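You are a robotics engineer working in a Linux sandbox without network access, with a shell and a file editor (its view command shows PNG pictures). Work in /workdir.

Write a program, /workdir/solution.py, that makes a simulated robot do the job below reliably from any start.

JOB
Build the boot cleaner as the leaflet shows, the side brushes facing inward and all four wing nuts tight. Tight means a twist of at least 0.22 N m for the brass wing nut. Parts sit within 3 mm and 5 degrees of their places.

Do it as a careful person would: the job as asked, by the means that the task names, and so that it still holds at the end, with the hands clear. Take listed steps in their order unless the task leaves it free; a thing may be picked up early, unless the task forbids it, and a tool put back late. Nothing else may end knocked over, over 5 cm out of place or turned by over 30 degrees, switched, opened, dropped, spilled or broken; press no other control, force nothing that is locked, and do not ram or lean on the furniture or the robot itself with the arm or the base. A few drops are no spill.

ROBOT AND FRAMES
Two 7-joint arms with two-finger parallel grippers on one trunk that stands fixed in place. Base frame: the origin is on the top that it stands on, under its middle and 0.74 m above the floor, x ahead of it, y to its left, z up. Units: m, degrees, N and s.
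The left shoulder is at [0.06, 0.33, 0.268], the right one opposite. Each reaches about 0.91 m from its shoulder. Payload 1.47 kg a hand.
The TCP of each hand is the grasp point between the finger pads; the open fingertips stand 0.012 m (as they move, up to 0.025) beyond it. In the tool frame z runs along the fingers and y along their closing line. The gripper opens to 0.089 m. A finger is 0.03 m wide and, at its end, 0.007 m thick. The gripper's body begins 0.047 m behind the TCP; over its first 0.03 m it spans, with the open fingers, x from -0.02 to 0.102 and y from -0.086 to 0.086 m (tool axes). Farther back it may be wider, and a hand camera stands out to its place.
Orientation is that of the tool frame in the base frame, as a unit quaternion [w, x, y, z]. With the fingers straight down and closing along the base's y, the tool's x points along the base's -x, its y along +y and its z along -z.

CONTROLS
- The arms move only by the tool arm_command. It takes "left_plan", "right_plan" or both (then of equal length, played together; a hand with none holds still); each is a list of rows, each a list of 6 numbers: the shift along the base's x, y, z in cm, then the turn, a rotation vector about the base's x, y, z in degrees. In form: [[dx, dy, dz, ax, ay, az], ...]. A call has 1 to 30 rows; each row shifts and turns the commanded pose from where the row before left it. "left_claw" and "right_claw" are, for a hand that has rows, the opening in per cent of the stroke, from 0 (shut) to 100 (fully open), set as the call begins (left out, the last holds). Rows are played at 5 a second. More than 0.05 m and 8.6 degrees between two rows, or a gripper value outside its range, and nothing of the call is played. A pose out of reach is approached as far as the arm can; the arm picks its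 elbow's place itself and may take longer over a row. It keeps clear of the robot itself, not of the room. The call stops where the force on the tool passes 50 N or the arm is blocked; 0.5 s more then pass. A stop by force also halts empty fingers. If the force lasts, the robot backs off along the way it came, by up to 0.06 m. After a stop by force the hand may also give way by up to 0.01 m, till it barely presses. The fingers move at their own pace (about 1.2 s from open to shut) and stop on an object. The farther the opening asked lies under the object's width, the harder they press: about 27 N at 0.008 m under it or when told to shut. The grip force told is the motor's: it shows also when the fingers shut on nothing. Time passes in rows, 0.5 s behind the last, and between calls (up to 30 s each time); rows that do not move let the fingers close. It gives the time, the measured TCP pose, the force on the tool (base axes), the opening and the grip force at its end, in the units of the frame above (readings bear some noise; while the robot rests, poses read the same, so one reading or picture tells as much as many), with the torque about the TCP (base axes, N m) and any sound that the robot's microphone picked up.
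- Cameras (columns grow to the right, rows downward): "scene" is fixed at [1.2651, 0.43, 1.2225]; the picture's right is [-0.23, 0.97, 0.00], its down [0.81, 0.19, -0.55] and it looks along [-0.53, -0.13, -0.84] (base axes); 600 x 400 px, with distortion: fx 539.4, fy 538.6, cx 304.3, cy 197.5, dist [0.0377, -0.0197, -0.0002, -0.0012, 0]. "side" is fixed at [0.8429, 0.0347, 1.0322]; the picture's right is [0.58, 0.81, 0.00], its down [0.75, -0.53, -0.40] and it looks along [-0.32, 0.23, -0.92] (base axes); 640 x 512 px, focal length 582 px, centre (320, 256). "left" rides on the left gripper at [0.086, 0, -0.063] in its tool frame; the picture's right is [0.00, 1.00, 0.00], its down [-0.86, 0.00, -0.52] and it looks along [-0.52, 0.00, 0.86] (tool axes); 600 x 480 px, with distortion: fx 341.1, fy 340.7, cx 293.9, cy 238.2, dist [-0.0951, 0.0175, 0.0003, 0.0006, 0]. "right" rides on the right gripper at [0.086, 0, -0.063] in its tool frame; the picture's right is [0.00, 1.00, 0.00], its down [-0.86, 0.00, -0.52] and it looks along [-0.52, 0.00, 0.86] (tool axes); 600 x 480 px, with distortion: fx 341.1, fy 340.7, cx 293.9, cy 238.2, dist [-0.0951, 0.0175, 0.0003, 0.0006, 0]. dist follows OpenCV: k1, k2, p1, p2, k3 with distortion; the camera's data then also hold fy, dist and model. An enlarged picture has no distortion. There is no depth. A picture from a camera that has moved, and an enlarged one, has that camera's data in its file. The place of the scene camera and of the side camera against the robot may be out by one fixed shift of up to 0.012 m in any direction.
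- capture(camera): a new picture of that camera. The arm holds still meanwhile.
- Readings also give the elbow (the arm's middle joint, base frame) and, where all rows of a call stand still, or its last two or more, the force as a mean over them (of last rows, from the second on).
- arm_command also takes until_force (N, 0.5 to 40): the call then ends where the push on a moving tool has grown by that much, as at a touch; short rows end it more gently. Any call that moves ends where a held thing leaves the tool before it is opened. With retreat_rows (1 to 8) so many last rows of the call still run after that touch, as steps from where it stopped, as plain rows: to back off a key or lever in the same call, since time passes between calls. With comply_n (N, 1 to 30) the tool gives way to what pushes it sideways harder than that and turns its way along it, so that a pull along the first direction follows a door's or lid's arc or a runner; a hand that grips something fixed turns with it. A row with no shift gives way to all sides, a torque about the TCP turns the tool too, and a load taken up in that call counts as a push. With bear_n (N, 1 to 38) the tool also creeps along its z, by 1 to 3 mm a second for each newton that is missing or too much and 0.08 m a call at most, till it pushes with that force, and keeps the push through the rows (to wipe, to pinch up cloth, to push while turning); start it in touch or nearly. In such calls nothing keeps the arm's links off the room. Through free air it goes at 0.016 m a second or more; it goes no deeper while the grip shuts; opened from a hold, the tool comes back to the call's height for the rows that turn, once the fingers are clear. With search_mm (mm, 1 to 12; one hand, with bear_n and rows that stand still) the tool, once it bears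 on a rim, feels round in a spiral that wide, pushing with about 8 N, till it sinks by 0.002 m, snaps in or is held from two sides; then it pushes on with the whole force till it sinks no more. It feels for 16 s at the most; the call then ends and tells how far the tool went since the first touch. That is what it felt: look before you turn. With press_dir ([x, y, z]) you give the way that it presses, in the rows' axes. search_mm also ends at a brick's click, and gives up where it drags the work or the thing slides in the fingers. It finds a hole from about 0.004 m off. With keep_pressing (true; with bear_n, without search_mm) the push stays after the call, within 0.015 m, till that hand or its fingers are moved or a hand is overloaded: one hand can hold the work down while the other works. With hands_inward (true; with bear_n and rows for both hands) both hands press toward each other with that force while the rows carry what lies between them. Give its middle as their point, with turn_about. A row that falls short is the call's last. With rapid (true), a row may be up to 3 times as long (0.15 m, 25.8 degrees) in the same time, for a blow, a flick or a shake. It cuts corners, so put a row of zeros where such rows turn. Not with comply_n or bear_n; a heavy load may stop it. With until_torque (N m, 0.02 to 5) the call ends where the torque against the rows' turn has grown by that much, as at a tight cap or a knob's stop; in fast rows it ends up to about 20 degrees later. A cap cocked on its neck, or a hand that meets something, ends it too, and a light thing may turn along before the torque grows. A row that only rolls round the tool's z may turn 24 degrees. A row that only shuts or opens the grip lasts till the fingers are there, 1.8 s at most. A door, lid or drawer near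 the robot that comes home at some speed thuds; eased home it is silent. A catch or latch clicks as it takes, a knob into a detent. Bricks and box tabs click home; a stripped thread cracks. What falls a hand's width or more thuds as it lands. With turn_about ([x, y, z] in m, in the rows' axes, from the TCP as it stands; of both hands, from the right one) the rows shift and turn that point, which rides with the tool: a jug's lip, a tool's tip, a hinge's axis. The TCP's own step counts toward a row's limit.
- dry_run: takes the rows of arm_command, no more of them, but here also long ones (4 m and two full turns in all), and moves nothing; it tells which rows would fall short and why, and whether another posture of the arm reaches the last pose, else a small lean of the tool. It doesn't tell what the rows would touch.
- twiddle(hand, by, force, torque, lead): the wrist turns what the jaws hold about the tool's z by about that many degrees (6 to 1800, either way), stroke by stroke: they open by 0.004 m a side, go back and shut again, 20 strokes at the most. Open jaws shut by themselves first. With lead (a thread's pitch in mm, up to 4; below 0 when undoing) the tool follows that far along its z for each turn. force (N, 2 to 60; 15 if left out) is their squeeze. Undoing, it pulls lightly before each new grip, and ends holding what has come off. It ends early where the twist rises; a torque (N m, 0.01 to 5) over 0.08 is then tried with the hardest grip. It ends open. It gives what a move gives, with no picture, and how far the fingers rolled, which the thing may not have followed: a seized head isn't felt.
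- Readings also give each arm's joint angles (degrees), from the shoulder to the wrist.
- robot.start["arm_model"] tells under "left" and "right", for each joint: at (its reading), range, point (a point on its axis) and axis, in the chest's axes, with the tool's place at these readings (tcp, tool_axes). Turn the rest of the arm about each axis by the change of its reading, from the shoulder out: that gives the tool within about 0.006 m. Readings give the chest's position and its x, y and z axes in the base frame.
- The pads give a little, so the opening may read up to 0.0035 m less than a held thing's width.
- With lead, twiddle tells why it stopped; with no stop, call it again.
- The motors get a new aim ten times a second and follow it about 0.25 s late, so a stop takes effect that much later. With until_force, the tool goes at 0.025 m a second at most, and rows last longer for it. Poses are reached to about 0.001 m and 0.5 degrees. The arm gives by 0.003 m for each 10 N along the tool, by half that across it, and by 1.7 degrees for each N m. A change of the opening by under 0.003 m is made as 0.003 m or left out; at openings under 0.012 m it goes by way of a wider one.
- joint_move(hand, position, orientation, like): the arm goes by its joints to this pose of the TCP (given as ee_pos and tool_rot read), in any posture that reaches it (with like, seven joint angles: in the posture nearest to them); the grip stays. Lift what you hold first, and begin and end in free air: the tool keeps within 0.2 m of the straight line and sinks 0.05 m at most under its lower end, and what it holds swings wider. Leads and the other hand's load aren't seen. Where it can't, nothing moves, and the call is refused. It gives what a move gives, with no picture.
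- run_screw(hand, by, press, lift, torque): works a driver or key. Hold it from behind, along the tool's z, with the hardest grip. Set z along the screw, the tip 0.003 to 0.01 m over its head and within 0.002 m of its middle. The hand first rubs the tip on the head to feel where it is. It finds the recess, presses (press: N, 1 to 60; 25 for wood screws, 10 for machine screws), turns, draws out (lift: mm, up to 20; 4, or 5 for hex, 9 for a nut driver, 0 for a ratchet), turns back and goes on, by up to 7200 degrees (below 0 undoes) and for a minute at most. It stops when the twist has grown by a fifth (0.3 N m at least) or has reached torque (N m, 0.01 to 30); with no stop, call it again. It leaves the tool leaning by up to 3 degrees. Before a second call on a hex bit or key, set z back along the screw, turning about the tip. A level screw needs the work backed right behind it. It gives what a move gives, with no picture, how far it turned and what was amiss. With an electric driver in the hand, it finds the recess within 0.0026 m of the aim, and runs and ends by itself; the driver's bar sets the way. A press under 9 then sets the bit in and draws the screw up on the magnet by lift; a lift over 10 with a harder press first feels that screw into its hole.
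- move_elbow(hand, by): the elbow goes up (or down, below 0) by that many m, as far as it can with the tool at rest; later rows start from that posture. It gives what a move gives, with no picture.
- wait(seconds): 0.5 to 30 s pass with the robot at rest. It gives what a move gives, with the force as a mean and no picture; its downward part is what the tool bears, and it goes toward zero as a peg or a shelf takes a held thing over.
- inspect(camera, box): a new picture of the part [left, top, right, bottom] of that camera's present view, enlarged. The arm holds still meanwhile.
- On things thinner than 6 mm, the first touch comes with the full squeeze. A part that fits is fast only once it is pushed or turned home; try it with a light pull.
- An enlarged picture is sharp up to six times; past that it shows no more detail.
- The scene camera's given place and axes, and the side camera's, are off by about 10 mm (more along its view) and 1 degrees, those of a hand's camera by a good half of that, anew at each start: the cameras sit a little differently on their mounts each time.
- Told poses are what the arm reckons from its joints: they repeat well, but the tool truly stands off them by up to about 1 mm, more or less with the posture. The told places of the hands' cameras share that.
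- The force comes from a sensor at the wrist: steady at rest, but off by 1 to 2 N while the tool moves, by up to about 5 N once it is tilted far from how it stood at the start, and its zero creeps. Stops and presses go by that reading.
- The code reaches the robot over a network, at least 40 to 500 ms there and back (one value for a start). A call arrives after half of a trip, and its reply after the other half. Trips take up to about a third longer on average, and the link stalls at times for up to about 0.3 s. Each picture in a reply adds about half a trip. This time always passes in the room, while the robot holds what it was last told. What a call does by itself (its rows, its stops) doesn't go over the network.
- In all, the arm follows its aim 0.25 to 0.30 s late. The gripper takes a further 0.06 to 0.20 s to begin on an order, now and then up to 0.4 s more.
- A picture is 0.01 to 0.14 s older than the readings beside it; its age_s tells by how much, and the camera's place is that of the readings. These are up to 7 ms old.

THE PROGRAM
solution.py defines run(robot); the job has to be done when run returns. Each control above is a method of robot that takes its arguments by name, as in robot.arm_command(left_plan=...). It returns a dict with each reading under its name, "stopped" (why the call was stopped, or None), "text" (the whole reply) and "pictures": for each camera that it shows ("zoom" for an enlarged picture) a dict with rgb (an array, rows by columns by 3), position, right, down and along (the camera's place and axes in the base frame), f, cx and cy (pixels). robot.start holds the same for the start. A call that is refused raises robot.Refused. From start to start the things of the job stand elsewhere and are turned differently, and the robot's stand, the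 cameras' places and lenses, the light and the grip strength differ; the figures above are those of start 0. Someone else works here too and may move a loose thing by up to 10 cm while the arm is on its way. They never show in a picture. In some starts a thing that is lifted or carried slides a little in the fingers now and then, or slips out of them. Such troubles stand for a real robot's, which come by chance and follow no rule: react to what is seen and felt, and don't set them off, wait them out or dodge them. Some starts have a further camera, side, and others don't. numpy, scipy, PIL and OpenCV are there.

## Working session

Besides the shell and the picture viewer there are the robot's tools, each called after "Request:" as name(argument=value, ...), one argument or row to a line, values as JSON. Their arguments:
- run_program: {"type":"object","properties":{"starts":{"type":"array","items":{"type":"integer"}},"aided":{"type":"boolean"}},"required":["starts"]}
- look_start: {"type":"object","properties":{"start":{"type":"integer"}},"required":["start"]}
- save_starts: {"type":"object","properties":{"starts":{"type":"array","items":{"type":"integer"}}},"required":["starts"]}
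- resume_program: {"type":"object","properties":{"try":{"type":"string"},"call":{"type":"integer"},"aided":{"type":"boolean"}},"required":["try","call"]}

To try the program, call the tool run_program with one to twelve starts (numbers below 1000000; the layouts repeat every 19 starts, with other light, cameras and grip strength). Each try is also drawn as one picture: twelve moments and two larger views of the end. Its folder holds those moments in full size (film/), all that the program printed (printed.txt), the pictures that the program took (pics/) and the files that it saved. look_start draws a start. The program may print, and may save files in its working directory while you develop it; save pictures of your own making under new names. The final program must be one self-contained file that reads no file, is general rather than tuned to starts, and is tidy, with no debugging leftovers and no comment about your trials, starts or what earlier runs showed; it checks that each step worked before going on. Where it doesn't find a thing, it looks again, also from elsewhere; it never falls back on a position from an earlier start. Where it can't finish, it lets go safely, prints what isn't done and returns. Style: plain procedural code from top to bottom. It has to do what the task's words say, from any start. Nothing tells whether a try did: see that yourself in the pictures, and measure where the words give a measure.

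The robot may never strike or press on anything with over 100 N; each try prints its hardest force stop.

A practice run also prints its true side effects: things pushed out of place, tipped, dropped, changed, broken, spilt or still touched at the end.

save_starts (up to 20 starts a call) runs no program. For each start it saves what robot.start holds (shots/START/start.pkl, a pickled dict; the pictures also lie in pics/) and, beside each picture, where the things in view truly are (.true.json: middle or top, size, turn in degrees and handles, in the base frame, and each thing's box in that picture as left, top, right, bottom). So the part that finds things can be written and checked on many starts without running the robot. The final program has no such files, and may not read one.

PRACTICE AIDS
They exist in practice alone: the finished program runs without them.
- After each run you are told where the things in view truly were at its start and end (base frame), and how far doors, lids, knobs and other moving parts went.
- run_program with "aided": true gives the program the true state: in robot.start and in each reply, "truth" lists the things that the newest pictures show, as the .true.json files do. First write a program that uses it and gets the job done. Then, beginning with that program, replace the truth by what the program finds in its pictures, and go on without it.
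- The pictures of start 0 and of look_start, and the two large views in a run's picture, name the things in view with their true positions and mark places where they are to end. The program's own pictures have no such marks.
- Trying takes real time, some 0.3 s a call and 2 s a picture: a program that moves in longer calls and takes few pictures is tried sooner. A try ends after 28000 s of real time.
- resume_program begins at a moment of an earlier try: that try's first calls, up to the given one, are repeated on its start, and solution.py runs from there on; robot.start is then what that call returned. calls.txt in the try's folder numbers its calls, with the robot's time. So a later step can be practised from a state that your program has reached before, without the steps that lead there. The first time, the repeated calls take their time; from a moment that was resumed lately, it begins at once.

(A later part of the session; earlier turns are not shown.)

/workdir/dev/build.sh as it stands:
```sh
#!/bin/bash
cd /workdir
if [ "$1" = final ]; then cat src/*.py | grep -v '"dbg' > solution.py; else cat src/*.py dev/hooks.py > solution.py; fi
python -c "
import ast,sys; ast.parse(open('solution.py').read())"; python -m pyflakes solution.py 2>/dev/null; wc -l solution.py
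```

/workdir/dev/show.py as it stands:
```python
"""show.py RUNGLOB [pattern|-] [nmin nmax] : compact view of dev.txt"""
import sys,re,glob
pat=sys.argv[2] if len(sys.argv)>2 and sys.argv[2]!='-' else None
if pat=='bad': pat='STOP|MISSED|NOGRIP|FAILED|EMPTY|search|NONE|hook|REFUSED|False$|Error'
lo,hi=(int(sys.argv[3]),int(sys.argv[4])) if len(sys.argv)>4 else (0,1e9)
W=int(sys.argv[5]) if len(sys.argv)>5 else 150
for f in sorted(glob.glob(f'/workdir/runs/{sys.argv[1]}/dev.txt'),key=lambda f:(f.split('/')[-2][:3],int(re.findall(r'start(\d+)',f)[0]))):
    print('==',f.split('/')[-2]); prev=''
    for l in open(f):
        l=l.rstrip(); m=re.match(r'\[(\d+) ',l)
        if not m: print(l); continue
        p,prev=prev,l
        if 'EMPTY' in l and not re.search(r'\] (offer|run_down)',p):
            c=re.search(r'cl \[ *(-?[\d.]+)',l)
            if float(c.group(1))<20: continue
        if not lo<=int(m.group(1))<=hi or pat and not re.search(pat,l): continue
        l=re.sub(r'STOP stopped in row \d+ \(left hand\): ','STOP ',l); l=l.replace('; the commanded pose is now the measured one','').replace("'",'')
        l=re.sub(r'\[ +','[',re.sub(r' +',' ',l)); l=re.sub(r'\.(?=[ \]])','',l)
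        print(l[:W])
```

Request:
run_program(
  starts=[190,192,193,194,195,197,199,201,203,205,206,207],
)

```text
start 190: the program ran to its end; ended at 1798 s after 950 calls; force stops 0; side effects: none; picture: runs/050_start190/film.png
truly, at the start (base frame, m): sole brush middle [0.315, 0.223, 0.03], turned 45.0 degrees; sole brush middle [0.271, 0.179, 0.03], turned 45.0 degrees; sole brush middle [0.583, 0.491, 0.03], turned 45.0 degrees; sole brush middle [0.627, 0.535, 0.03], turned 45.0 degrees; side brush middle [0.22, 0.128, 0.029], turned 45.0 degrees; top rail middle [0.172, 0.08, 0.021], turned 45.0 degrees; side brush middle [0.678, 0.586, 0.029], turned -135.0 degrees; top rail middle [0.726, 0.634, 0.021], turned 45.0 degrees; spacer sleeve middle [0.532, 0.223, 0.034], turned -149.0 degrees; spacer sleeve middle [0.368, 0.06, 0.034], turned 0.0 degrees; spacer sleeve middle [0.6, 0.308, 0.034], turned 87.0 degrees; spacer sleeve middle [0.707, 0.472, 0.034], turned 39.0 degrees; brass wing nut middle [0.667, 0.29, 0.017], turned 155.0 degrees; brass wing nut middle [0.618, 0.243, 0.017], turned -153.0 degrees; brass wing nut middle [0.706, 0.348, 0.017], turned 13.0 degrees; brass wing nut middle [0.479, 0.101, 0.017], turned -141.0 degrees
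truly, at the end (base frame, m): sole brush middle [0.443, 0.329, 0.038], turned 45.0 degrees; sole brush middle [0.407, 0.293, 0.038], turned 45.0 degrees; sole brush middle [0.478, 0.364, 0.038], turned 45.0 degrees; sole brush middle [0.514, 0.399, 0.038], turned 45.0 degrees; side brush middle [0.387, 0.273, 0.087], turned 45.0 degrees; top rail middle [0.377, 0.263, 0.111], turned 45.0 degrees; side brush middle [0.534, 0.42, 0.087], turned -135.0 degrees; top rail middle [0.544, 0.431, 0.111], turned 45.0 degrees; spacer sleeve middle [0.411, 0.227, 0.042], turned -169.0 degrees; spacer sleeve middle [0.341, 0.299, 0.042], turned 70.0 degrees; spacer sleeve middle [0.579, 0.395, 0.042], turned 102.0 degrees; spacer sleeve middle [0.509, 0.465, 0.042], turned 88.0 degrees; brass wing nut middle [0.508, 0.465, 0.126], turned 178.0 degrees; brass wing nut middle [0.579, 0.394, 0.126], turned -20.0 degrees; brass wing nut middle [0.411, 0.228, 0.126], turned 142.0 degrees; brass wing nut middle [0.341, 0.299, 0.126], turned 153.0 degrees
The boot cleaner is built and its wing nuts are tight.
calls 950 time 1797.5 cpu 113

start 192: the program ran to its end; ended at 1587 s after 915 calls; force stops 0; side effects: none; picture: runs/050_start192/film.png
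truly, at the start (base frame, m): sole brush middle [0.385, 0.223, 0.03], turned 45.0 degrees; sole brush middle [0.342, 0.179, 0.03], turned 45.0 degrees; sole brush middle [0.654, 0.491, 0.03], turned 45.0 degrees; sole brush middle [0.698, 0.535, 0.03], turned 45.0 degrees; side brush middle [0.291, 0.128, 0.029], turned 45.0 degrees; top rail middle [0.243, 0.08, 0.021], turned 45.0 degrees; side brush middle [0.853, 0.458, 0.029], turned 137.0 degrees; top rail middle [0.797, 0.634, 0.021], turned 45.0 degrees; spacer sleeve middle [0.476, 0.101, 0.034], turned -11.0 degrees; spacer sleeve middle [0.609, 0.26, 0.034], turned -88.0 degrees; spacer sleeve middle [0.58, 0.215, 0.034], turned 40.0 degrees; spacer sleeve middle [0.792, 0.486, 0.034], turned -124.0 degrees; brass wing nut middle [0.425, 0.013, 0.017], turned 40.0 degrees; brass wing nut middle [0.512, 0.063, 0.017], turned 43.0 degrees; brass wing nut middle [0.535, 0.144, 0.017], turned 165.0 degrees; brass wing nut middle [0.77, 0.385, 0.017], turned 51.0 degrees
truly, at the end (base frame, m): sole brush middle [0.512, 0.328, 0.038], turned 45.0 degrees; sole brush middle [0.476, 0.293, 0.038], turned 45.0 degrees; sole brush middle [0.547, 0.364, 0.038], turned 45.0 degrees; sole brush middle [0.582, 0.399, 0.038], turned 45.0 degrees; side brush middle [0.457, 0.272, 0.087], turned 45.0 degrees; top rail middle [0.447, 0.263, 0.111], turned 45.0 degrees; side brush middle [0.603, 0.42, 0.087], turned -135.0 degrees; top rail middle [0.614, 0.429, 0.111], turned -135.0 degrees; spacer sleeve middle [0.41, 0.298, 0.042], turned 39.0 degrees; spacer sleeve middle [0.649, 0.394, 0.042], turned -89.0 degrees; spacer sleeve middle [0.482, 0.227, 0.042], turned 23.0 degrees; spacer sleeve middle [0.578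, 0.465, 0.042], turned -81.0 degrees; brass wing nut middle [0.578, 0.465, 0.126], turned 174.0 degrees; brass wing nut middle [0.648, 0.394, 0.126], turned 165.0 degrees; brass wing nut middle [0.481, 0.228, 0.126], turned 142.0 degrees; brass wing nut middle [0.411, 0.298, 0.126], turned 130.0 degrees
The boot cleaner is built and its wing nuts are tight.
calls 915 time 1587.1 cpu 121

start 193: the program ran to its end; ended at 1804 s after 1025 calls; force stops 0; side effects: none; picture: runs/050_start193/film.png
truly, at the start (base frame, m): sole brush middle [0.385, 0.223, 0.03], turned 45.0 degrees; sole brush middle [0.292, 0.207, 0.03], turned 48.0 degrees; sole brush middle [0.654, 0.491, 0.03], turned 45.0 degrees; sole brush middle [0.698, 0.535, 0.03], turned 45.0 degrees; side brush middle [0.291, 0.128, 0.029], turned 45.0 degrees; top rail middle [0.243, 0.08, 0.021], turned 45.0 degrees; side brush middle [0.706, 0.624, 0.029], turned -125.0 degrees; top rail middle [0.797, 0.634, 0.021], turned 45.0 degrees; spacer sleeve middle [0.559, 0.204, 0.034], turned 142.0 degrees; spacer sleeve middle [0.431, 0.053, 0.034], turned 88.0 degrees; spacer sleeve middle [0.742, 0.375, 0.034], turned 103.0 degrees; spacer sleeve middle [0.774, 0.453, 0.034], turned -153.0 degrees; brass wing nut middle [0.817, 0.389, 0.017], turned -157.0 degrees; brass wing nut middle [0.521, 0.085, 0.017], turned 173.0 degrees; brass wing nut middle [0.843, 0.435, 0.017], turned 165.0 degrees; brass wing nut middle [0.699, 0.273, 0.017], turned 47.0 degrees
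truly, at the end (base frame, m): sole brush middle [0.514, 0.329, 0.038], turned 45.0 degrees; sole brush middle [0.479, 0.294, 0.038], turned 45.0 degrees; sole brush middle [0.549, 0.364, 0.038], turned 45.0 degrees; sole brush middle [0.585, 0.399, 0.038], turned 45.0 degrees; side brush middle [0.458, 0.273, 0.087], turned 45.0 degrees; top rail middle [0.448, 0.263, 0.111], turned 45.0 degrees; side brush middle [0.606, 0.42, 0.087], turned -135.0 degrees; top rail middle [0.616, 0.43, 0.111], turned -135.0 degrees; spacer sleeve middle [0.483, 0.228, 0.042], turned 122.0 degrees; spacer sleeve middle [0.412, 0.299, 0.042], turned 156.0 degrees; spacer sleeve middle [0.649, 0.395, 0.042], turned 110.0 degrees; spacer sleeve middle [0.58, 0.465, 0.042], turned -118.0 degrees; brass wing nut middle [0.65, 0.395, 0.126], turned -18.0 degrees; brass wing nut middle [0.412, 0.299, 0.126], turned 142.0 degrees; brass wing nut middle [0.579, 0.465, 0.126], turned -6.0 degrees; brass wing nut middle [0.483, 0.228, 0.126], turned -62.0 degrees
The boot cleaner is built and its wing nuts are tight.
calls 1025 time 1803.6 cpu 140

start 194: the program ran to its end; ended at 1574 s after 906 calls; force stops 0; side effects: none; picture: runs/050_start194/film.png
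truly, at the start (base frame, m): sole brush middle [0.297, 0.238, 0.03], turned -129.0 degrees; sole brush middle [0.271, 0.179, 0.03], turned 45.0 degrees; sole brush middle [0.583, 0.491, 0.03], turned 45.0 degrees; sole brush middle [0.627, 0.535, 0.03], turned 45.0 degrees; side brush middle [0.22, 0.128, 0.029], turned 45.0 degrees; top rail middle [0.172, 0.08, 0.021], turned 45.0 degrees; side brush middle [0.678, 0.586, 0.029], turned -135.0 degrees; top rail middle [0.726, 0.634, 0.021], turned 45.0 degrees; spacer sleeve middle [0.624, 0.335, 0.034], turned 87.0 degrees; spacer sleeve middle [0.328, 0.083, 0.034], turned 133.0 degrees; spacer sleeve middle [0.679, 0.396, 0.034], turned 45.0 degrees; spacer sleeve middle [0.73, 0.491, 0.034], turned -78.0 degrees; brass wing nut middle [0.573, 0.219, 0.017], turned 178.0 degrees; brass wing nut middle [0.368, -0.011, 0.017], turned 121.0 degrees; brass wing nut middle [0.473, 0.101, 0.017], turned 29.0 degrees; brass wing nut middle [0.528, 0.135, 0.01], turned -123.0 degrees
truly, at the end (base frame, m): sole brush middle [0.441, 0.328, 0.038], turned -135.0 degrees; sole brush middle [0.406, 0.293, 0.038], turned 45.0 degrees; sole brush middle [0.477, 0.364, 0.038], turned 45.0 degrees; sole brush middle [0.512, 0.399, 0.038], turned 45.0 degrees; side brush middle [0.386, 0.272, 0.087], turned 45.0 degrees; top rail middle [0.377, 0.262, 0.111], turned 45.0 degrees; side brush middle [0.534, 0.42, 0.087], turned -135.0 degrees; top rail middle [0.543, 0.429, 0.111], turned 45.0 degrees; spacer sleeve middle [0.579, 0.394, 0.042], turned 53.0 degrees; spacer sleeve middle [0.412, 0.228, 0.042], turned 142.0 degrees; spacer sleeve middle [0.508, 0.465, 0.042], turned 47.0 degrees; spacer sleeve middle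 [0.34, 0.299, 0.042], turned -5.0 degrees; brass wing nut middle [0.578, 0.395, 0.126], turned 161.0 degrees; brass wing nut middle [0.341, 0.298, 0.126], turned 151.0 degrees; brass wing nut middle [0.411, 0.228, 0.126], turned 129.0 degrees; brass wing nut middle [0.507, 0.465, 0.126], turned 177.0 degrees
The boot cleaner is built and its wing nuts are tight.
calls 906 time 1574.0 cpu 96

start 195: the program ran to its end; ended at 1691 s after 1023 calls; force stops 0; side effects: none; picture: runs/050_start195/film.png
truly, at the start (base frame, m): sole brush middle [0.385, 0.223, 0.03], turned 45.0 degrees; sole brush middle [0.342, 0.179, 0.03], turned 45.0 degrees; sole brush middle [0.654, 0.491, 0.03], turned 45.0 degrees; sole brush middle [0.698, 0.535, 0.03], turned 45.0 degrees; side brush middle [0.291, 0.128, 0.029], turned 45.0 degrees; top rail middle [0.243, 0.08, 0.021], turned 45.0 degrees; side brush middle [0.749, 0.586, 0.029], turned -135.0 degrees; top rail middle [0.797, 0.634, 0.021], turned 45.0 degrees; spacer sleeve middle [0.5, 0.122, 0.034], turned 179.0 degrees; spacer sleeve middle [0.57, 0.216, 0.034], turned 129.0 degrees; spacer sleeve middle [0.679, 0.301, 0.034], turned 88.0 degrees; spacer sleeve middle [0.798, 0.477, 0.034], turned 102.0 degrees; brass wing nut middle [0.394, -0.002, 0.017], turned -161.0 degrees; brass wing nut middle [0.544, 0.163, 0.02], turned 45.0 degrees; brass wing nut middle [0.646, 0.167, 0.008], turned -38.0 degrees; brass wing nut middle [0.672, 0.219, 0.017], turned 91.0 degrees
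truly, at the end (base frame, m): sole brush middle [0.513, 0.329, 0.038], turned 45.0 degrees; sole brush middle [0.478, 0.294, 0.038], turned 45.0 degrees; sole brush middle [0.548, 0.365, 0.038], turned 45.0 degrees; sole brush middle [0.584, 0.4, 0.038], turned 45.0 degrees; side brush middle [0.457, 0.274, 0.087], turned 45.0 degrees; top rail middle [0.446, 0.265, 0.111], turned 45.0 degrees; side brush middle [0.605, 0.42, 0.087], turned -135.0 degrees; top rail middle [0.615, 0.431, 0.111], turned -135.0 degrees; spacer sleeve middle [0.411, 0.299, 0.042], turned -138.0 degrees; spacer sleeve middle [0.482, 0.228, 0.042], turned 100.0 degrees; spacer sleeve middle [0.649, 0.395, 0.042], turned 80.0 degrees; spacer sleeve middle [0.578, 0.465, 0.042], turned 141.0 degrees; brass wing nut middle [0.649, 0.395, 0.126], turned 164.0 degrees; brass wing nut middle [0.411, 0.299, 0.126], turned 137.0 degrees; brass wing nut middle [0.578, 0.466, 0.126], turned 174.0 degrees; brass wing nut middle [0.482, 0.228, 0.126], turned 147.0 degrees
The boot cleaner is built and its wing nuts are tight.
calls 1023 time 1691.1 cpu 144

start 197: the program ran to its end; ended at 1519 s after 927 calls; force stops 0; side effects: none; picture: runs/050_start197/film.png
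truly, at the start (base frame, m): sole brush middle [0.385, 0.223, 0.03], turned 45.0 degrees; sole brush middle [0.342, 0.179, 0.03], turned 45.0 degrees; sole brush middle [0.654, 0.491, 0.03], turned 45.0 degrees; sole brush middle [0.698, 0.535, 0.03], turned 45.0 degrees; side brush middle [0.291, 0.128, 0.029], turned 45.0 degrees; top rail middle [0.243, 0.08, 0.021], turned 45.0 degrees; side brush middle [0.749, 0.586, 0.029], turned -135.0 degrees; top rail middle [0.797, 0.634, 0.021], turned 45.0 degrees; spacer sleeve middle [0.423, 0.088, 0.034], turned -176.0 degrees; spacer sleeve middle [0.392, 0.04, 0.034], turned -66.0 degrees; spacer sleeve middle [0.804, 0.482, 0.034], turned -17.0 degrees; spacer sleeve middle [0.699, 0.338, 0.034], turned -106.0 degrees; brass wing nut middle [0.461, 0.037, 0.017], turned -71.0 degrees; brass wing nut middle [0.544, 0.119, 0.017], turned -5.0 degrees; brass wing nut middle [0.684, 0.194, 0.011], turned -127.0 degrees; brass wing nut middle [0.619, 0.164, 0.017], turned -175.0 degrees
truly, at the end (base frame, m): sole brush middle [0.513, 0.328, 0.038], turned 45.0 degrees; sole brush middle [0.477, 0.293, 0.038], turned 45.0 degrees; sole brush middle [0.548, 0.363, 0.038], turned 45.0 degrees; sole brush middle [0.584, 0.399, 0.038], turned 45.0 degrees; side brush middle [0.457, 0.272, 0.087], turned 45.0 degrees; top rail middle [0.447, 0.262, 0.111], turned 45.0 degrees; side brush middle [0.604, 0.419, 0.087], turned -135.0 degrees; top rail middle [0.614, 0.43, 0.111], turned -135.0 degrees; spacer sleeve middle [0.482, 0.227, 0.042], turned 136.0 degrees; spacer sleeve middle [0.411, 0.298, 0.042], turned -142.0 degrees; spacer sleeve middle [0.579, 0.465, 0.042], turned 33.0 degrees; spacer sleeve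 middle [0.649, 0.395, 0.042], turned -136.0 degrees; brass wing nut middle [0.578, 0.465, 0.126], turned 167.0 degrees; brass wing nut middle [0.411, 0.298, 0.126], turned 154.0 degrees; brass wing nut middle [0.649, 0.394, 0.126], turned -20.0 degrees; brass wing nut middle [0.482, 0.227, 0.126], turned -39.0 degrees
The boot cleaner is built and its wing nuts are tight.
calls 927 time 1519.2 cpu 126

start 199: the program ran to its end; ended at 1713 s after 921 calls; force stops 0; side effects: none; picture: runs/050_start199/film.png
truly, at the start (base frame, m): sole brush middle [0.385, 0.223, 0.03], turned 45.0 degrees; sole brush middle [0.342, 0.179, 0.03], turned 45.0 degrees; sole brush middle [0.654, 0.491, 0.03], turned 45.0 degrees; sole brush middle [0.698, 0.535, 0.03], turned 45.0 degrees; side brush middle [0.31, 0.12, 0.029], turned 51.0 degrees; top rail middle [0.243, 0.08, 0.021], turned 45.0 degrees; side brush middle [0.749, 0.586, 0.029], turned -135.0 degrees; top rail middle [0.797, 0.634, 0.021], turned 45.0 degrees; spacer sleeve middle [0.443, 0.107, 0.034], turned -66.0 degrees; spacer sleeve middle [0.4, 0.019, 0.034], turned -23.0 degrees; spacer sleeve middle [0.733, 0.408, 0.034], turned -69.0 degrees; spacer sleeve middle [0.792, 0.438, 0.034], turned 45.0 degrees; brass wing nut middle [0.772, 0.376, 0.017], turned -156.0 degrees; brass wing nut middle [0.742, 0.289, 0.017], turned 54.0 degrees; brass wing nut middle [0.463, 0.035, 0.017], turned -62.0 degrees; brass wing nut middle [0.648, 0.206, 0.017], turned -37.0 degrees
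truly, at the end (base frame, m): sole brush middle [0.513, 0.328, 0.038], turned 45.0 degrees; sole brush middle [0.478, 0.292, 0.038], turned 45.0 degrees; sole brush middle [0.548, 0.363, 0.038], turned 45.0 degrees; sole brush middle [0.583, 0.399, 0.038], turned 45.0 degrees; side brush middle [0.457, 0.272, 0.087], turned 45.0 degrees; top rail middle [0.448, 0.262, 0.111], turned 45.0 degrees; side brush middle [0.605, 0.419, 0.087], turned -135.0 degrees; top rail middle [0.614, 0.429, 0.111], turned -135.0 degrees; spacer sleeve middle [0.482, 0.227, 0.042], turned -96.0 degrees; spacer sleeve middle [0.412, 0.299, 0.042], turned 50.0 degrees; spacer sleeve middle [0.649, 0.395, 0.042], turned -77.0 degrees; spacer sleeve middle [0.578, 0.466, 0.042], turned 58.0 degrees; brass wing nut middle [0.578, 0.465, 0.126], turned 178.0 degrees; brass wing nut middle [0.411, 0.298, 0.126], turned 155.0 degrees; brass wing nut middle [0.649, 0.394, 0.126], turned 166.0 degrees; brass wing nut middle [0.482, 0.227, 0.126], turned 147.0 degrees
The boot cleaner is built and its wing nuts are tight.
calls 921 time 1713.3 cpu 115

start 201: the program ran to its end; ended at 1526 s after 961 calls; force stops 0; side effects: none; picture: runs/050_start201/film.png
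truly, at the start (base frame, m): sole brush middle [0.375, 0.18, 0.03], turned 37.0 degrees; sole brush middle [0.271, 0.179, 0.03], turned 45.0 degrees; sole brush middle [0.583, 0.491, 0.03], turned 45.0 degrees; sole brush middle [0.627, 0.535, 0.03], turned 45.0 degrees; side brush middle [0.22, 0.128, 0.029], turned 45.0 degrees; top rail middle [0.172, 0.08, 0.021], turned 45.0 degrees; side brush middle [0.678, 0.586, 0.029], turned -135.0 degrees; top rail middle [0.726, 0.634, 0.021], turned 45.0 degrees; spacer sleeve middle [0.47, 0.175, 0.034], turned -123.0 degrees; spacer sleeve middle [0.324, 0.024, 0.034], turned 5.0 degrees; spacer sleeve middle [0.653, 0.397, 0.034], turned 50.0 degrees; spacer sleeve middle [0.539, 0.247, 0.034], turned -60.0 degrees; brass wing nut middle [0.427, 0.061, 0.017], turned -135.0 degrees; brass wing nut middle [0.258, -0.002, 0.017], turned -140.0 degrees; brass wing nut middle [0.616, 0.28, 0.017], turned 35.0 degrees; brass wing nut middle [0.705, 0.328, 0.017], turned -17.0 degrees
truly, at the end (base frame, m): sole brush middle [0.441, 0.329, 0.038], turned 45.0 degrees; sole brush middle [0.406, 0.294, 0.038], turned 46.0 degrees; sole brush middle [0.477, 0.364, 0.038], turned 45.0 degrees; sole brush middle [0.512, 0.399, 0.038], turned 45.0 degrees; side brush middle [0.386, 0.273, 0.087], turned 45.0 degrees; top rail middle [0.376, 0.263, 0.111], turned 45.0 degrees; side brush middle [0.533, 0.419, 0.087], turned -135.0 degrees; top rail middle [0.543, 0.43, 0.111], turned 44.0 degrees; spacer sleeve middle [0.34, 0.299, 0.042], turned -94.0 degrees; spacer sleeve middle [0.508, 0.466, 0.042], turned 69.0 degrees; spacer sleeve middle [0.577, 0.394, 0.042], turned 57.0 degrees; spacer sleeve middle [0.411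, 0.228, 0.042], turned -73.0 degrees; brass wing nut middle [0.411, 0.228, 0.126], turned 147.0 degrees; brass wing nut middle [0.34, 0.299, 0.126], turned 134.0 degrees; brass wing nut middle [0.578, 0.394, 0.126], turned 167.0 degrees; brass wing nut middle [0.507, 0.465, 0.126], turned 176.0 degrees
The boot cleaner is built and its wing nuts are tight.
calls 961 time 1526.5 cpu 103

start 203: the program ran to its end; ended at 1481 s after 887 calls; force stops 0; side effects: none; picture: runs/050_start203/film.png
truly, at the start (base frame, m): sole brush middle [0.423, 0.177, 0.03], turned -127.0 degrees; sole brush middle [0.342, 0.179, 0.03], turned 45.0 degrees; sole brush middle [0.654, 0.491, 0.03], turned 45.0 degrees; sole brush middle [0.698, 0.535, 0.03], turned 45.0 degrees; side brush middle [0.291, 0.128, 0.029], turned 45.0 degrees; top rail middle [0.243, 0.08, 0.021], turned 45.0 degrees; side brush middle [0.749, 0.586, 0.029], turned -135.0 degrees; top rail middle [0.797, 0.634, 0.021], turned 45.0 degrees; spacer sleeve middle [0.577, 0.197, 0.034], turned 100.0 degrees; spacer sleeve middle [0.401, 0.07, 0.034], turned 78.0 degrees; spacer sleeve middle [0.663, 0.322, 0.034], turned 107.0 degrees; spacer sleeve middle [0.792, 0.438, 0.034], turned 45.0 degrees; brass wing nut middle [0.628, 0.229, 0.017], turned 120.0 degrees; brass wing nut middle [0.365, -0.007, 0.017], turned -45.0 degrees; brass wing nut middle [0.724, 0.315, 0.017], turned 69.0 degrees; brass wing nut middle [0.584, 0.101, 0.011], turned -114.0 degrees
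truly, at the end (base frame, m): sole brush middle [0.512, 0.329, 0.038], turned -135.0 degrees; sole brush middle [0.477, 0.294, 0.038], turned 45.0 degrees; sole brush middle [0.583, 0.399, 0.038], turned -135.0 degrees; sole brush middle [0.548, 0.364, 0.038], turned 45.0 degrees; side brush middle [0.457, 0.273, 0.087], turned 45.0 degrees; top rail middle [0.447, 0.263, 0.111], turned 45.0 degrees; side brush middle [0.605, 0.42, 0.087], turned -135.0 degrees; top rail middle [0.614, 0.43, 0.111], turned -135.0 degrees; spacer sleeve middle [0.481, 0.228, 0.042], turned 84.0 degrees; spacer sleeve middle [0.41, 0.299, 0.042], turned 131.0 degrees; spacer sleeve middle [0.649, 0.395, 0.042], turned 122.0 degrees; spacer sleeve middle [0.579, 0.465, 0.042], turned -31.0 degrees; brass wing nut middle [0.481, 0.228, 0.126], turned 141.0 degrees; brass wing nut middle [0.578, 0.465, 0.126], turned 175.0 degrees; brass wing nut middle [0.411, 0.299, 0.126], turned 152.0 degrees; brass wing nut middle [0.649, 0.394, 0.126], turned -30.0 degrees
The boot cleaner is built and its wing nuts are tight.
calls 887 time 1480.5 cpu 107

start 205: the program ran to its end; ended at 1964 s after 1021 calls; force stops 0; side effects: none; picture: runs/050_start205/film.png
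truly, at the start (base frame, m): sole brush middle [0.385, 0.223, 0.03], turned 45.0 degrees; sole brush middle [0.342, 0.179, 0.03], turned 45.0 degrees; sole brush middle [0.654, 0.491, 0.03], turned 45.0 degrees; sole brush middle [0.698, 0.535, 0.03], turned 45.0 degrees; side brush middle [0.291, 0.128, 0.029], turned 45.0 degrees; top rail middle [0.243, 0.08, 0.021], turned 45.0 degrees; side brush middle [0.696, 0.648, 0.029], turned -137.0 degrees; top rail middle [0.797, 0.634, 0.021], turned 45.0 degrees; spacer sleeve middle [0.434, 0.12, 0.034], turned -83.0 degrees; spacer sleeve middle [0.376, 0.051, 0.034], turned 28.0 degrees; spacer sleeve middle [0.709, 0.4, 0.034], turned -90.0 degrees; spacer sleeve middle [0.615, 0.277, 0.034], turned 45.0 degrees; brass wing nut middle [0.646, 0.235, 0.017], turned 135.0 degrees; brass wing nut middle [0.421, 0.001, 0.017], turned -138.0 degrees; brass wing nut middle [0.786, 0.309, 0.011], turned -99.0 degrees; brass wing nut middle [0.626, 0.162, 0.01], turned -121.0 degrees
truly, at the end (base frame, m): sole brush middle [0.513, 0.329, 0.038], turned 45.0 degrees; sole brush middle [0.478, 0.295, 0.038], turned 45.0 degrees; sole brush middle [0.548, 0.364, 0.038], turned 45.0 degrees; sole brush middle [0.584, 0.399, 0.038], turned 45.0 degrees; side brush middle [0.458, 0.273, 0.087], turned 45.0 degrees; top rail middle [0.447, 0.263, 0.111], turned 45.0 degrees; side brush middle [0.605, 0.42, 0.087], turned -135.0 degrees; top rail middle [0.615, 0.43, 0.111], turned -135.0 degrees; spacer sleeve middle [0.482, 0.228, 0.042], turned -73.0 degrees; spacer sleeve middle [0.412, 0.299, 0.042], turned 101.0 degrees; spacer sleeve middle [0.579, 0.465, 0.042], turned -13.0 degrees; spacer sleeve middle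 [0.649, 0.395, 0.042], turned 60.0 degrees; brass wing nut middle [0.482, 0.228, 0.126], turned 147.0 degrees; brass wing nut middle [0.649, 0.394, 0.126], turned 148.0 degrees; brass wing nut middle [0.579, 0.465, 0.126], turned -11.0 degrees; brass wing nut middle [0.412, 0.299, 0.126], turned 154.0 degrees
The boot cleaner is built and its wing nuts are tight.
calls 1021 time 1963.7 cpu 125

start 206: the program ran to its end; ended at 1639 s after 897 calls; force stops 0; side effects: none; picture: runs/050_start206/film.png
truly, at the start (base frame, m): sole brush middle [0.3, 0.236, 0.03], turned -143.0 degrees; sole brush middle [0.271, 0.179, 0.03], turned 45.0 degrees; sole brush middle [0.583, 0.491, 0.03], turned 45.0 degrees; sole brush middle [0.627, 0.535, 0.03], turned 45.0 degrees; side brush middle [0.22, 0.128, 0.029], turned 45.0 degrees; top rail middle [0.172, 0.08, 0.021], turned 45.0 degrees; side brush middle [0.814, 0.43, 0.029], turned -50.0 degrees; top rail middle [0.726, 0.634, 0.021], turned 45.0 degrees; spacer sleeve middle [0.379, 0.091, 0.034], turned 160.0 degrees; spacer sleeve middle [0.308, 0.04, 0.034], turned -152.0 degrees; spacer sleeve middle [0.681, 0.424, 0.034], turned 130.0 degrees; spacer sleeve middle [0.721, 0.438, 0.034], turned 45.0 degrees; brass wing nut middle [0.565, 0.185, 0.017], turned 111.0 degrees; brass wing nut middle [0.717, 0.349, 0.017], turned 73.0 degrees; brass wing nut middle [0.476, 0.129, 0.017], turned -165.0 degrees; brass wing nut middle [0.655, 0.283, 0.017], turned 138.0 degrees
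truly, at the end (base frame, m): sole brush middle [0.442, 0.33, 0.038], turned -135.0 degrees; sole brush middle [0.408, 0.294, 0.038], turned 45.0 degrees; sole brush middle [0.478, 0.365, 0.038], turned 45.0 degrees; sole brush middle [0.514, 0.4, 0.038], turned 45.0 degrees; side brush middle [0.387, 0.274, 0.087], turned 45.0 degrees; top rail middle [0.377, 0.264, 0.111], turned 45.0 degrees; side brush middle [0.534, 0.421, 0.087], turned -135.0 degrees; top rail middle [0.544, 0.431, 0.111], turned 45.0 degrees; spacer sleeve middle [0.411, 0.228, 0.042], turned 151.0 degrees; spacer sleeve middle [0.34, 0.299, 0.042], turned -88.0 degrees; spacer sleeve middle [0.578, 0.395, 0.042], turned 150.0 degrees; spacer sleeve middle [0.508, 0.466, 0.042], turned 71.0 degrees; brass wing nut middle [0.578, 0.395, 0.126], turned 168.0 degrees; brass wing nut middle [0.341, 0.299, 0.126], turned 128.0 degrees; brass wing nut middle [0.411, 0.228, 0.126], turned 118.0 degrees; brass wing nut middle [0.508, 0.466, 0.126], turned 11.0 degrees
The boot cleaner is built and its wing nuts are tight.
calls 897 time 1639.3 cpu 89

start 207: the program ran to its end; ended at 1575 s after 997 calls; force stops 0; side effects: none; picture: runs/050_start207/film.png
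truly, at the start (base frame, m): sole brush middle [0.35, 0.258, 0.03], turned 45.0 degrees; sole brush middle [0.306, 0.214, 0.03], turned 45.0 degrees; sole brush middle [0.619, 0.527, 0.03], turned 45.0 degrees; sole brush middle [0.663, 0.571, 0.03], turned 45.0 degrees; side brush middle [0.255, 0.163, 0.029], turned 45.0 degrees; top rail middle [0.207, 0.115, 0.021], turned 45.0 degrees; side brush middle [0.659, 0.672, 0.029], turned -133.0 degrees; top rail middle [0.762, 0.67, 0.021], turned 45.0 degrees; spacer sleeve middle [0.445, 0.163, 0.034], turned 45.0 degrees; spacer sleeve middle [0.368, 0.065, 0.034], turned 55.0 degrees; spacer sleeve middle [0.684, 0.449, 0.034], turned -65.0 degrees; spacer sleeve middle [0.705, 0.408, 0.034], turned -114.0 degrees; brass wing nut middle [0.509, 0.128, 0.017], turned -13.0 degrees; brass wing nut middle [0.28, 0.025, 0.017], turned 10.0 degrees; brass wing nut middle [0.587, 0.242, 0.017], turned -37.0 degrees; brass wing nut middle [0.732, 0.318, 0.008], turned -7.0 degrees
truly, at the end (base frame, m): sole brush middle [0.478, 0.365, 0.038], turned 45.0 degrees; sole brush middle [0.442, 0.331, 0.038], turned 45.0 degrees; sole brush middle [0.514, 0.4, 0.038], turned 45.0 degrees; sole brush middle [0.549, 0.435, 0.038], turned 45.0 degrees; side brush middle [0.422, 0.309, 0.087], turned 45.0 degrees; top rail middle [0.412, 0.299, 0.111], turned 45.0 degrees; side brush middle [0.57, 0.456, 0.087], turned -135.0 degrees; top rail middle [0.579, 0.466, 0.111], turned -135.0 degrees; spacer sleeve middle [0.447, 0.264, 0.042], turned 38.0 degrees; spacer sleeve middle [0.376, 0.335, 0.042], turned 115.0 degrees; spacer sleeve middle [0.543, 0.501, 0.042], turned -25.0 degrees; spacer sleeve middle [0.614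, 0.43, 0.042], turned -135.0 degrees; brass wing nut middle [0.376, 0.334, 0.126], turned 159.0 degrees; brass wing nut middle [0.614, 0.43, 0.126], turned 171.0 degrees; brass wing nut middle [0.447, 0.263, 0.126], turned 111.0 degrees; brass wing nut middle [0.543, 0.501, 0.126], turned 155.0 degrees
The boot cleaner is built and its wing nuts are tight.
calls 997 time 1575.4 cpu 119
```

```bash
cd /workdir; ls runs | tail -3; cp -r src tmp/src_bak9; dev/build.sh final; python dev/show.py '050_*' bad 0 5000 130 | grep -v "offer FAILED" | head -120
```

```text
050_start205
050_start206
050_start207
1645 solution.py
== 050_start190
[166 261] search sleeve near [0 0 0] -> sleeve [-36 -138 17] lean 0 missing False
[451 751] STOP the held thing left the tool [glide, take, fill_seats] [391.9 28.8 62.9] F [0.0, 0.6, 0.1] M 0.0
[453 754] take MISSED top rail [392 15 4] lean 0 -> pitch 30 roll 0 yaw -71 w 23.9 proper True at [-3.5 -0 32.4] F 0.0
[532 890] STOP the held thing left the tool [glide, travel, put_down] [206.3 -90.1 137.8] F [0.4, -0.8, 0.8] M 0.03
[538 898] search wing nut near [206 -90 138] -> wing nut [185 -70 1] lean 90 missing False
[637 1120] STOP the held thing left the tool [glide, travel, put_down] [125.8 -172.3 120.1] F [0.3, 0.1, 0.2] M 0.01
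[643 1127] search wing nut near [126 -172 120] -> wing nut [109 -163 1] lean 90 missing False
== 050_start192
[292 434] located side brush NONE sc [68.3 69.7] cl [67.5 74.2 -66.3 -6.5]
[292 434] approach NOGRIP side brush [-324 15 12] lean 0 -> None
[301 450] search side brush near [-324 15 12] -> side brush [-275 -3 12] lean 0 missing False cpu7
== 050_start193
[136 199] STOP the held thing left the tool [glide, travel, put_down] [-137.4 97 175.4] F [0.0, -0.6, 0.4] M -0.02
[140 203] search sole brush near [-137 97 175] -> sole brush [-205 62 13] lean 0 missing False
[280 430] STOP the held thing left the tool [glide, take, fill_seats] [-276.2 -145.6 90.3] F [0.1, -0.4, 0.1] M -0.04
[282 432] take MISSED sleeve [-278 -136 17] lean 0 -> pitch -15 roll -0 yaw 7 w 21.7 proper True at [0.8 0 41 ] F 0.0
[287 440] approach NOGRIP sleeve [470 -99 55] lean 0 -> None
== 050_start194
== 050_start195
[46 68] STOP the held thing left the tool [glide, lower, travel] [-25.3 -0.7 72.5] F [0.1, 0.1, 0.0] M 0.0
[51 73] search sole brush near [-25 -1 72] -> None missing False
[353 514] STOP the held thing left the tool [glide, travel, offer] [-324.2 14.8 171.4] F [0.6, 0.2, -0.4] M 0.0
[364 531] search side brush near [-324 15 171] -> side brush [-349 16 18] lean 90 missing False cpu7
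[476 698] search top rail near [0 0 0] -> top rail [-395 15 3] lean 0 missing False cpu6
[784 1245] STOP the held thing left the tool [glide, take, fill_seats] [-43.2 -216.3 52.4] F [1.3, -1.0, -0.5] M -0.02
[786 1248] take MISSED wing nut [-45 -209 -8] lean 88 -> pitch -0 roll -0 yaw -22 w 19.5 proper False at [-7.9 -10.6 19 ] F 0.0
[900 1468] STOP the held thing left the tool [sink, put_down, fit] [-212 -120.5 17 ] F [1.1, -1.0, 0.9] M 0.23
== 050_start197
[188 251] search sleeve near [0 0 0] -> sleeve [114 -125 16] lean 0 missing False cpu19
[473 693] STOP the held thing left the tool [grip, take, fill_seats] [386.6 37.6 23.2] F [0.1, -0.5, -0.3] M 0.01
== 050_start199
== 050_start201
== 050_start203
[49 75] STOP the held thing left the tool [glide, take, fill_seats] [189.4 15.8 77.8] F [0.0, 0.1, 0.0] M -0.02
[51 77] take MISSED sole brush [190 15 14] lean 0 -> pitch 0 roll -0 yaw -60 w 29.9 proper True at [0.3 0 31.8] F 0.1
== 050_start205
== 050_start206
== 050_start207
[62 84] located sole brush NONE sc [37.6 50.8] cl [61.7 16 -21.6 1.5]
[62 84] approach NOGRIP sole brush [-191 16 13] lean 0 -> None
[67 89] search sole brush near [-191 16 13] -> sole brush [-205 -12 13] lean 0 missing False
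[178 231] STOP the held thing left the tool [glide, take, fill_seats] [189 -83.2 79.6] F [0.1, -0.4, 0.4] M -0.02
[180 233] take MISSED sleeve [180 -86 17] lean 0 -> pitch -15 roll 0 yaw 49 w 22.1 proper True at [1 -0 41.3] F 0.1
```

```bash
cd /workdir; grep -n -i "dbg\|_log\|open(\|pickle\|truth\|print(\|import \|start[0-9]\|trial\|earlier" solution.py; awk 'length>120' solution.py; python -m pyflakes solution.py; grep -n "^ *#\|  # " solution.py | cut -c1-170; sed -n '/^HANDLING/,/^SMALL/p;/^def put_down/,/^    return part/p' solution.py; md5sum solution.py
```

```text
2:import functools
3:import itertools
5:import cv2
6:import numpy as np
7:from scipy.spatial import ConvexHull
8:from scipy.spatial.transform import Rotation
1645:    print(f"Not done: {undone}." if undone else "The boot cleaner is built and its wing nuts are tight.")
11:S = {}  # what the program knows: the robot, its last readings, the plate, the parts
14:# ---------------------------------------------------------------- poses (4 x 4 matrices)
84:# ---------------------------------------------------------------- shapes (mm in, m out)
153:# Each part's frame lies at the middle of its underside, z up; its usual grip closes along y.
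168:# Of the plate's edges only the studs and the stretches of its top rim between the jig's corners show well.
172:# What stands fixed round the plate, in its frame: the board, the jig, the pins, the rails' risers and a rag.
178:LABEL = block((-417, -296), (-191, -173), (-8.1, -8), "steel")  # the white one on the board's corner
180:# point: where the pads take a part (mm); depth: how far below that the fingertips go; shifts: how far beside it
181:# they may go; turns: its symmetries; leans: at which it falls upright when let go, and past 80 onto its side;
182:# room: what a finger under it must then keep from the board; rises: how much shallower it may be taken when it lies;
183:# drop: how far it may slide home by itself; lead: how far it goes down its pins or studs; askew: by how much
184:# the closing pads may have to swivel it.
202:# The leaflet's steps: each part's seats on the plate as u, v, height (mm) and yaw.
229:# ---------------------------------------------------------------- cameras
289:# ---------------------------------------------------------------- moving the arm
385:# ---------------------------------------------------------------- fitting shapes to edges in pictures
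502:# ---------------------------------------------------------------- judging poses by colours and lines
504:WEIGHTS = np.float32([0.6, 1, 1, 1, 1, 1])  # how much each of the COLOURS counts
505:LINE_WIDTH = 0.004  # a matching line counts like a matching strip of colour this wide
684:# ---------------------------------------------------------------- finding the parts
875:    plain = 0.35 if kind == "wing nut" else 0.55  # lines this clear make up for colours lost in glare
912:# ---------------------------------------------------------------- where the arm can go
1037:# ---------------------------------------------------------------- choosing grips and places
1226:# ---------------------------------------------------------------- looking round
1228:# Places to look from when a part is missing: u, v and height, then the hand's yaw and tilt against the plate.
1303:# ---------------------------------------------------------------- carrying
1445:    least = -0.002 if slope > 0.45 else 0.0007  # a part with a finger under it stays pressed down, or it topples
1456:# ---------------------------------------------------------------- putting parts in their seats
1553:# ---------------------------------------------------------------- screwing the nuts on
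1622:# ---------------------------------------------------------------- the job
HANDLING = {
    "sole brush": {"point": (0, 0, 12), "depth": 7, "shifts": (0, 15, -15, 30, -30, 45, -45), "turns": (0, 180),
                   "leans": (0, 28, 34, 130, 140), "room": 0.002, "rises": (0, 10, 15, 18),
                   "drop": 0.005, "lead": 0.012, "askew": 0},
    "sleeve": {"point": (0, 0, 25), "depth": 13, "shifts": (0, 6, -6, 12, -12), "turns": range(0, 360, 15),
               "leans": (0, 6, 12), "room": 0, "rises": (0,), "drop": 0.031, "lead": 0.112, "askew": 90},
    "side brush": {"point": (0, 14, 20), "depth": 12, "shifts": (0, 15, -15, 30, -30, 45, -45), "turns": (0,),
                   "leans": (0, 25, 33), "room": 0.002, "rises": (0, 8, 12, 18),
                   "drop": 0.005, "lead": 0.062, "askew": 0},
    "top rail": {"point": (0, 0, 6), "depth": 5.5, "shifts": (0, 12, -12, 24, -24, 36, -36, 66, -66), "turns": (0, 180),
                 "leans": (0, 40, 50), "room": -0.002, "rises": (0,), "drop": 0.005, "lead": 0.022, "askew": 45},
    "wing nut": {"point": (0, 0, 18), "depth": 9, "shifts": (0, 4, -4, 7, -7, 10, -10), "turns": (0,),
                 "leans": (0, 11, 22, 88), "room": 0, "rises": (0,), "drop": 0, "lead": 0.013, "askew": 90},
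}
SMALL = ("sleeve", "wing nut")
def put_down(held):
    """Sets a held part on a free part of the board, upright or nearer to it if the grip allows; returns the part."""
    kind, lay = held["kind"], (held["tool"] @ held["pose"])[:3, :3]
    turns = [(turn, 0.004) for turn in rightings(held)] + [(lay, 0.012)]
    if kind == "wing nut" and abs(lay[2, 0]) > 0.5:
        turns.insert(-1, (lay @ spin(UP * np.degrees(np.arctan(lay[2, 1] / lay[2, 0]))), 0.012))
    places = (free_place(held, turn, drop) for turn, drop in turns)
    place = next((place for place in places if place is not None), held["tool"])
    for _ in range(2):
        if squeezing() and travel(raised(place, 0.035), held):
            break
    if not squeezing():
        return None
    come_to_rest()
    sink(at_height(tool(), place[2, 3] - np.clip(hand_gap(place, opening()) - 0.002, -0.002, 0.008)), 3, slow=10)
    part, width = {"kind": kind, "pose": tool() @ held["pose"]}, held["width"] + spare_at(tool())
    slope = abs(tool()[2, 1])
    least = -0.002 if slope > 0.45 else 0.0007  # a part with a finger under it stays pressed down, or it topples
    glide(raised(tool(), np.clip(0.0005 - hand_gap(tool(), width), least, 0.0007 + 0.007 * slope)))
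    grip(width)
    if slope > 0.45:
        glide(tool() @ frame(-0.04 * UP))
    glide(raised(tool(), 0.05), gently=True)
    S["loose"].append(part)
    map_heights()
    return part
31563c411b78f02c338b7d3e584ece66  solution.py
python3.13: No module named pyflakes
```

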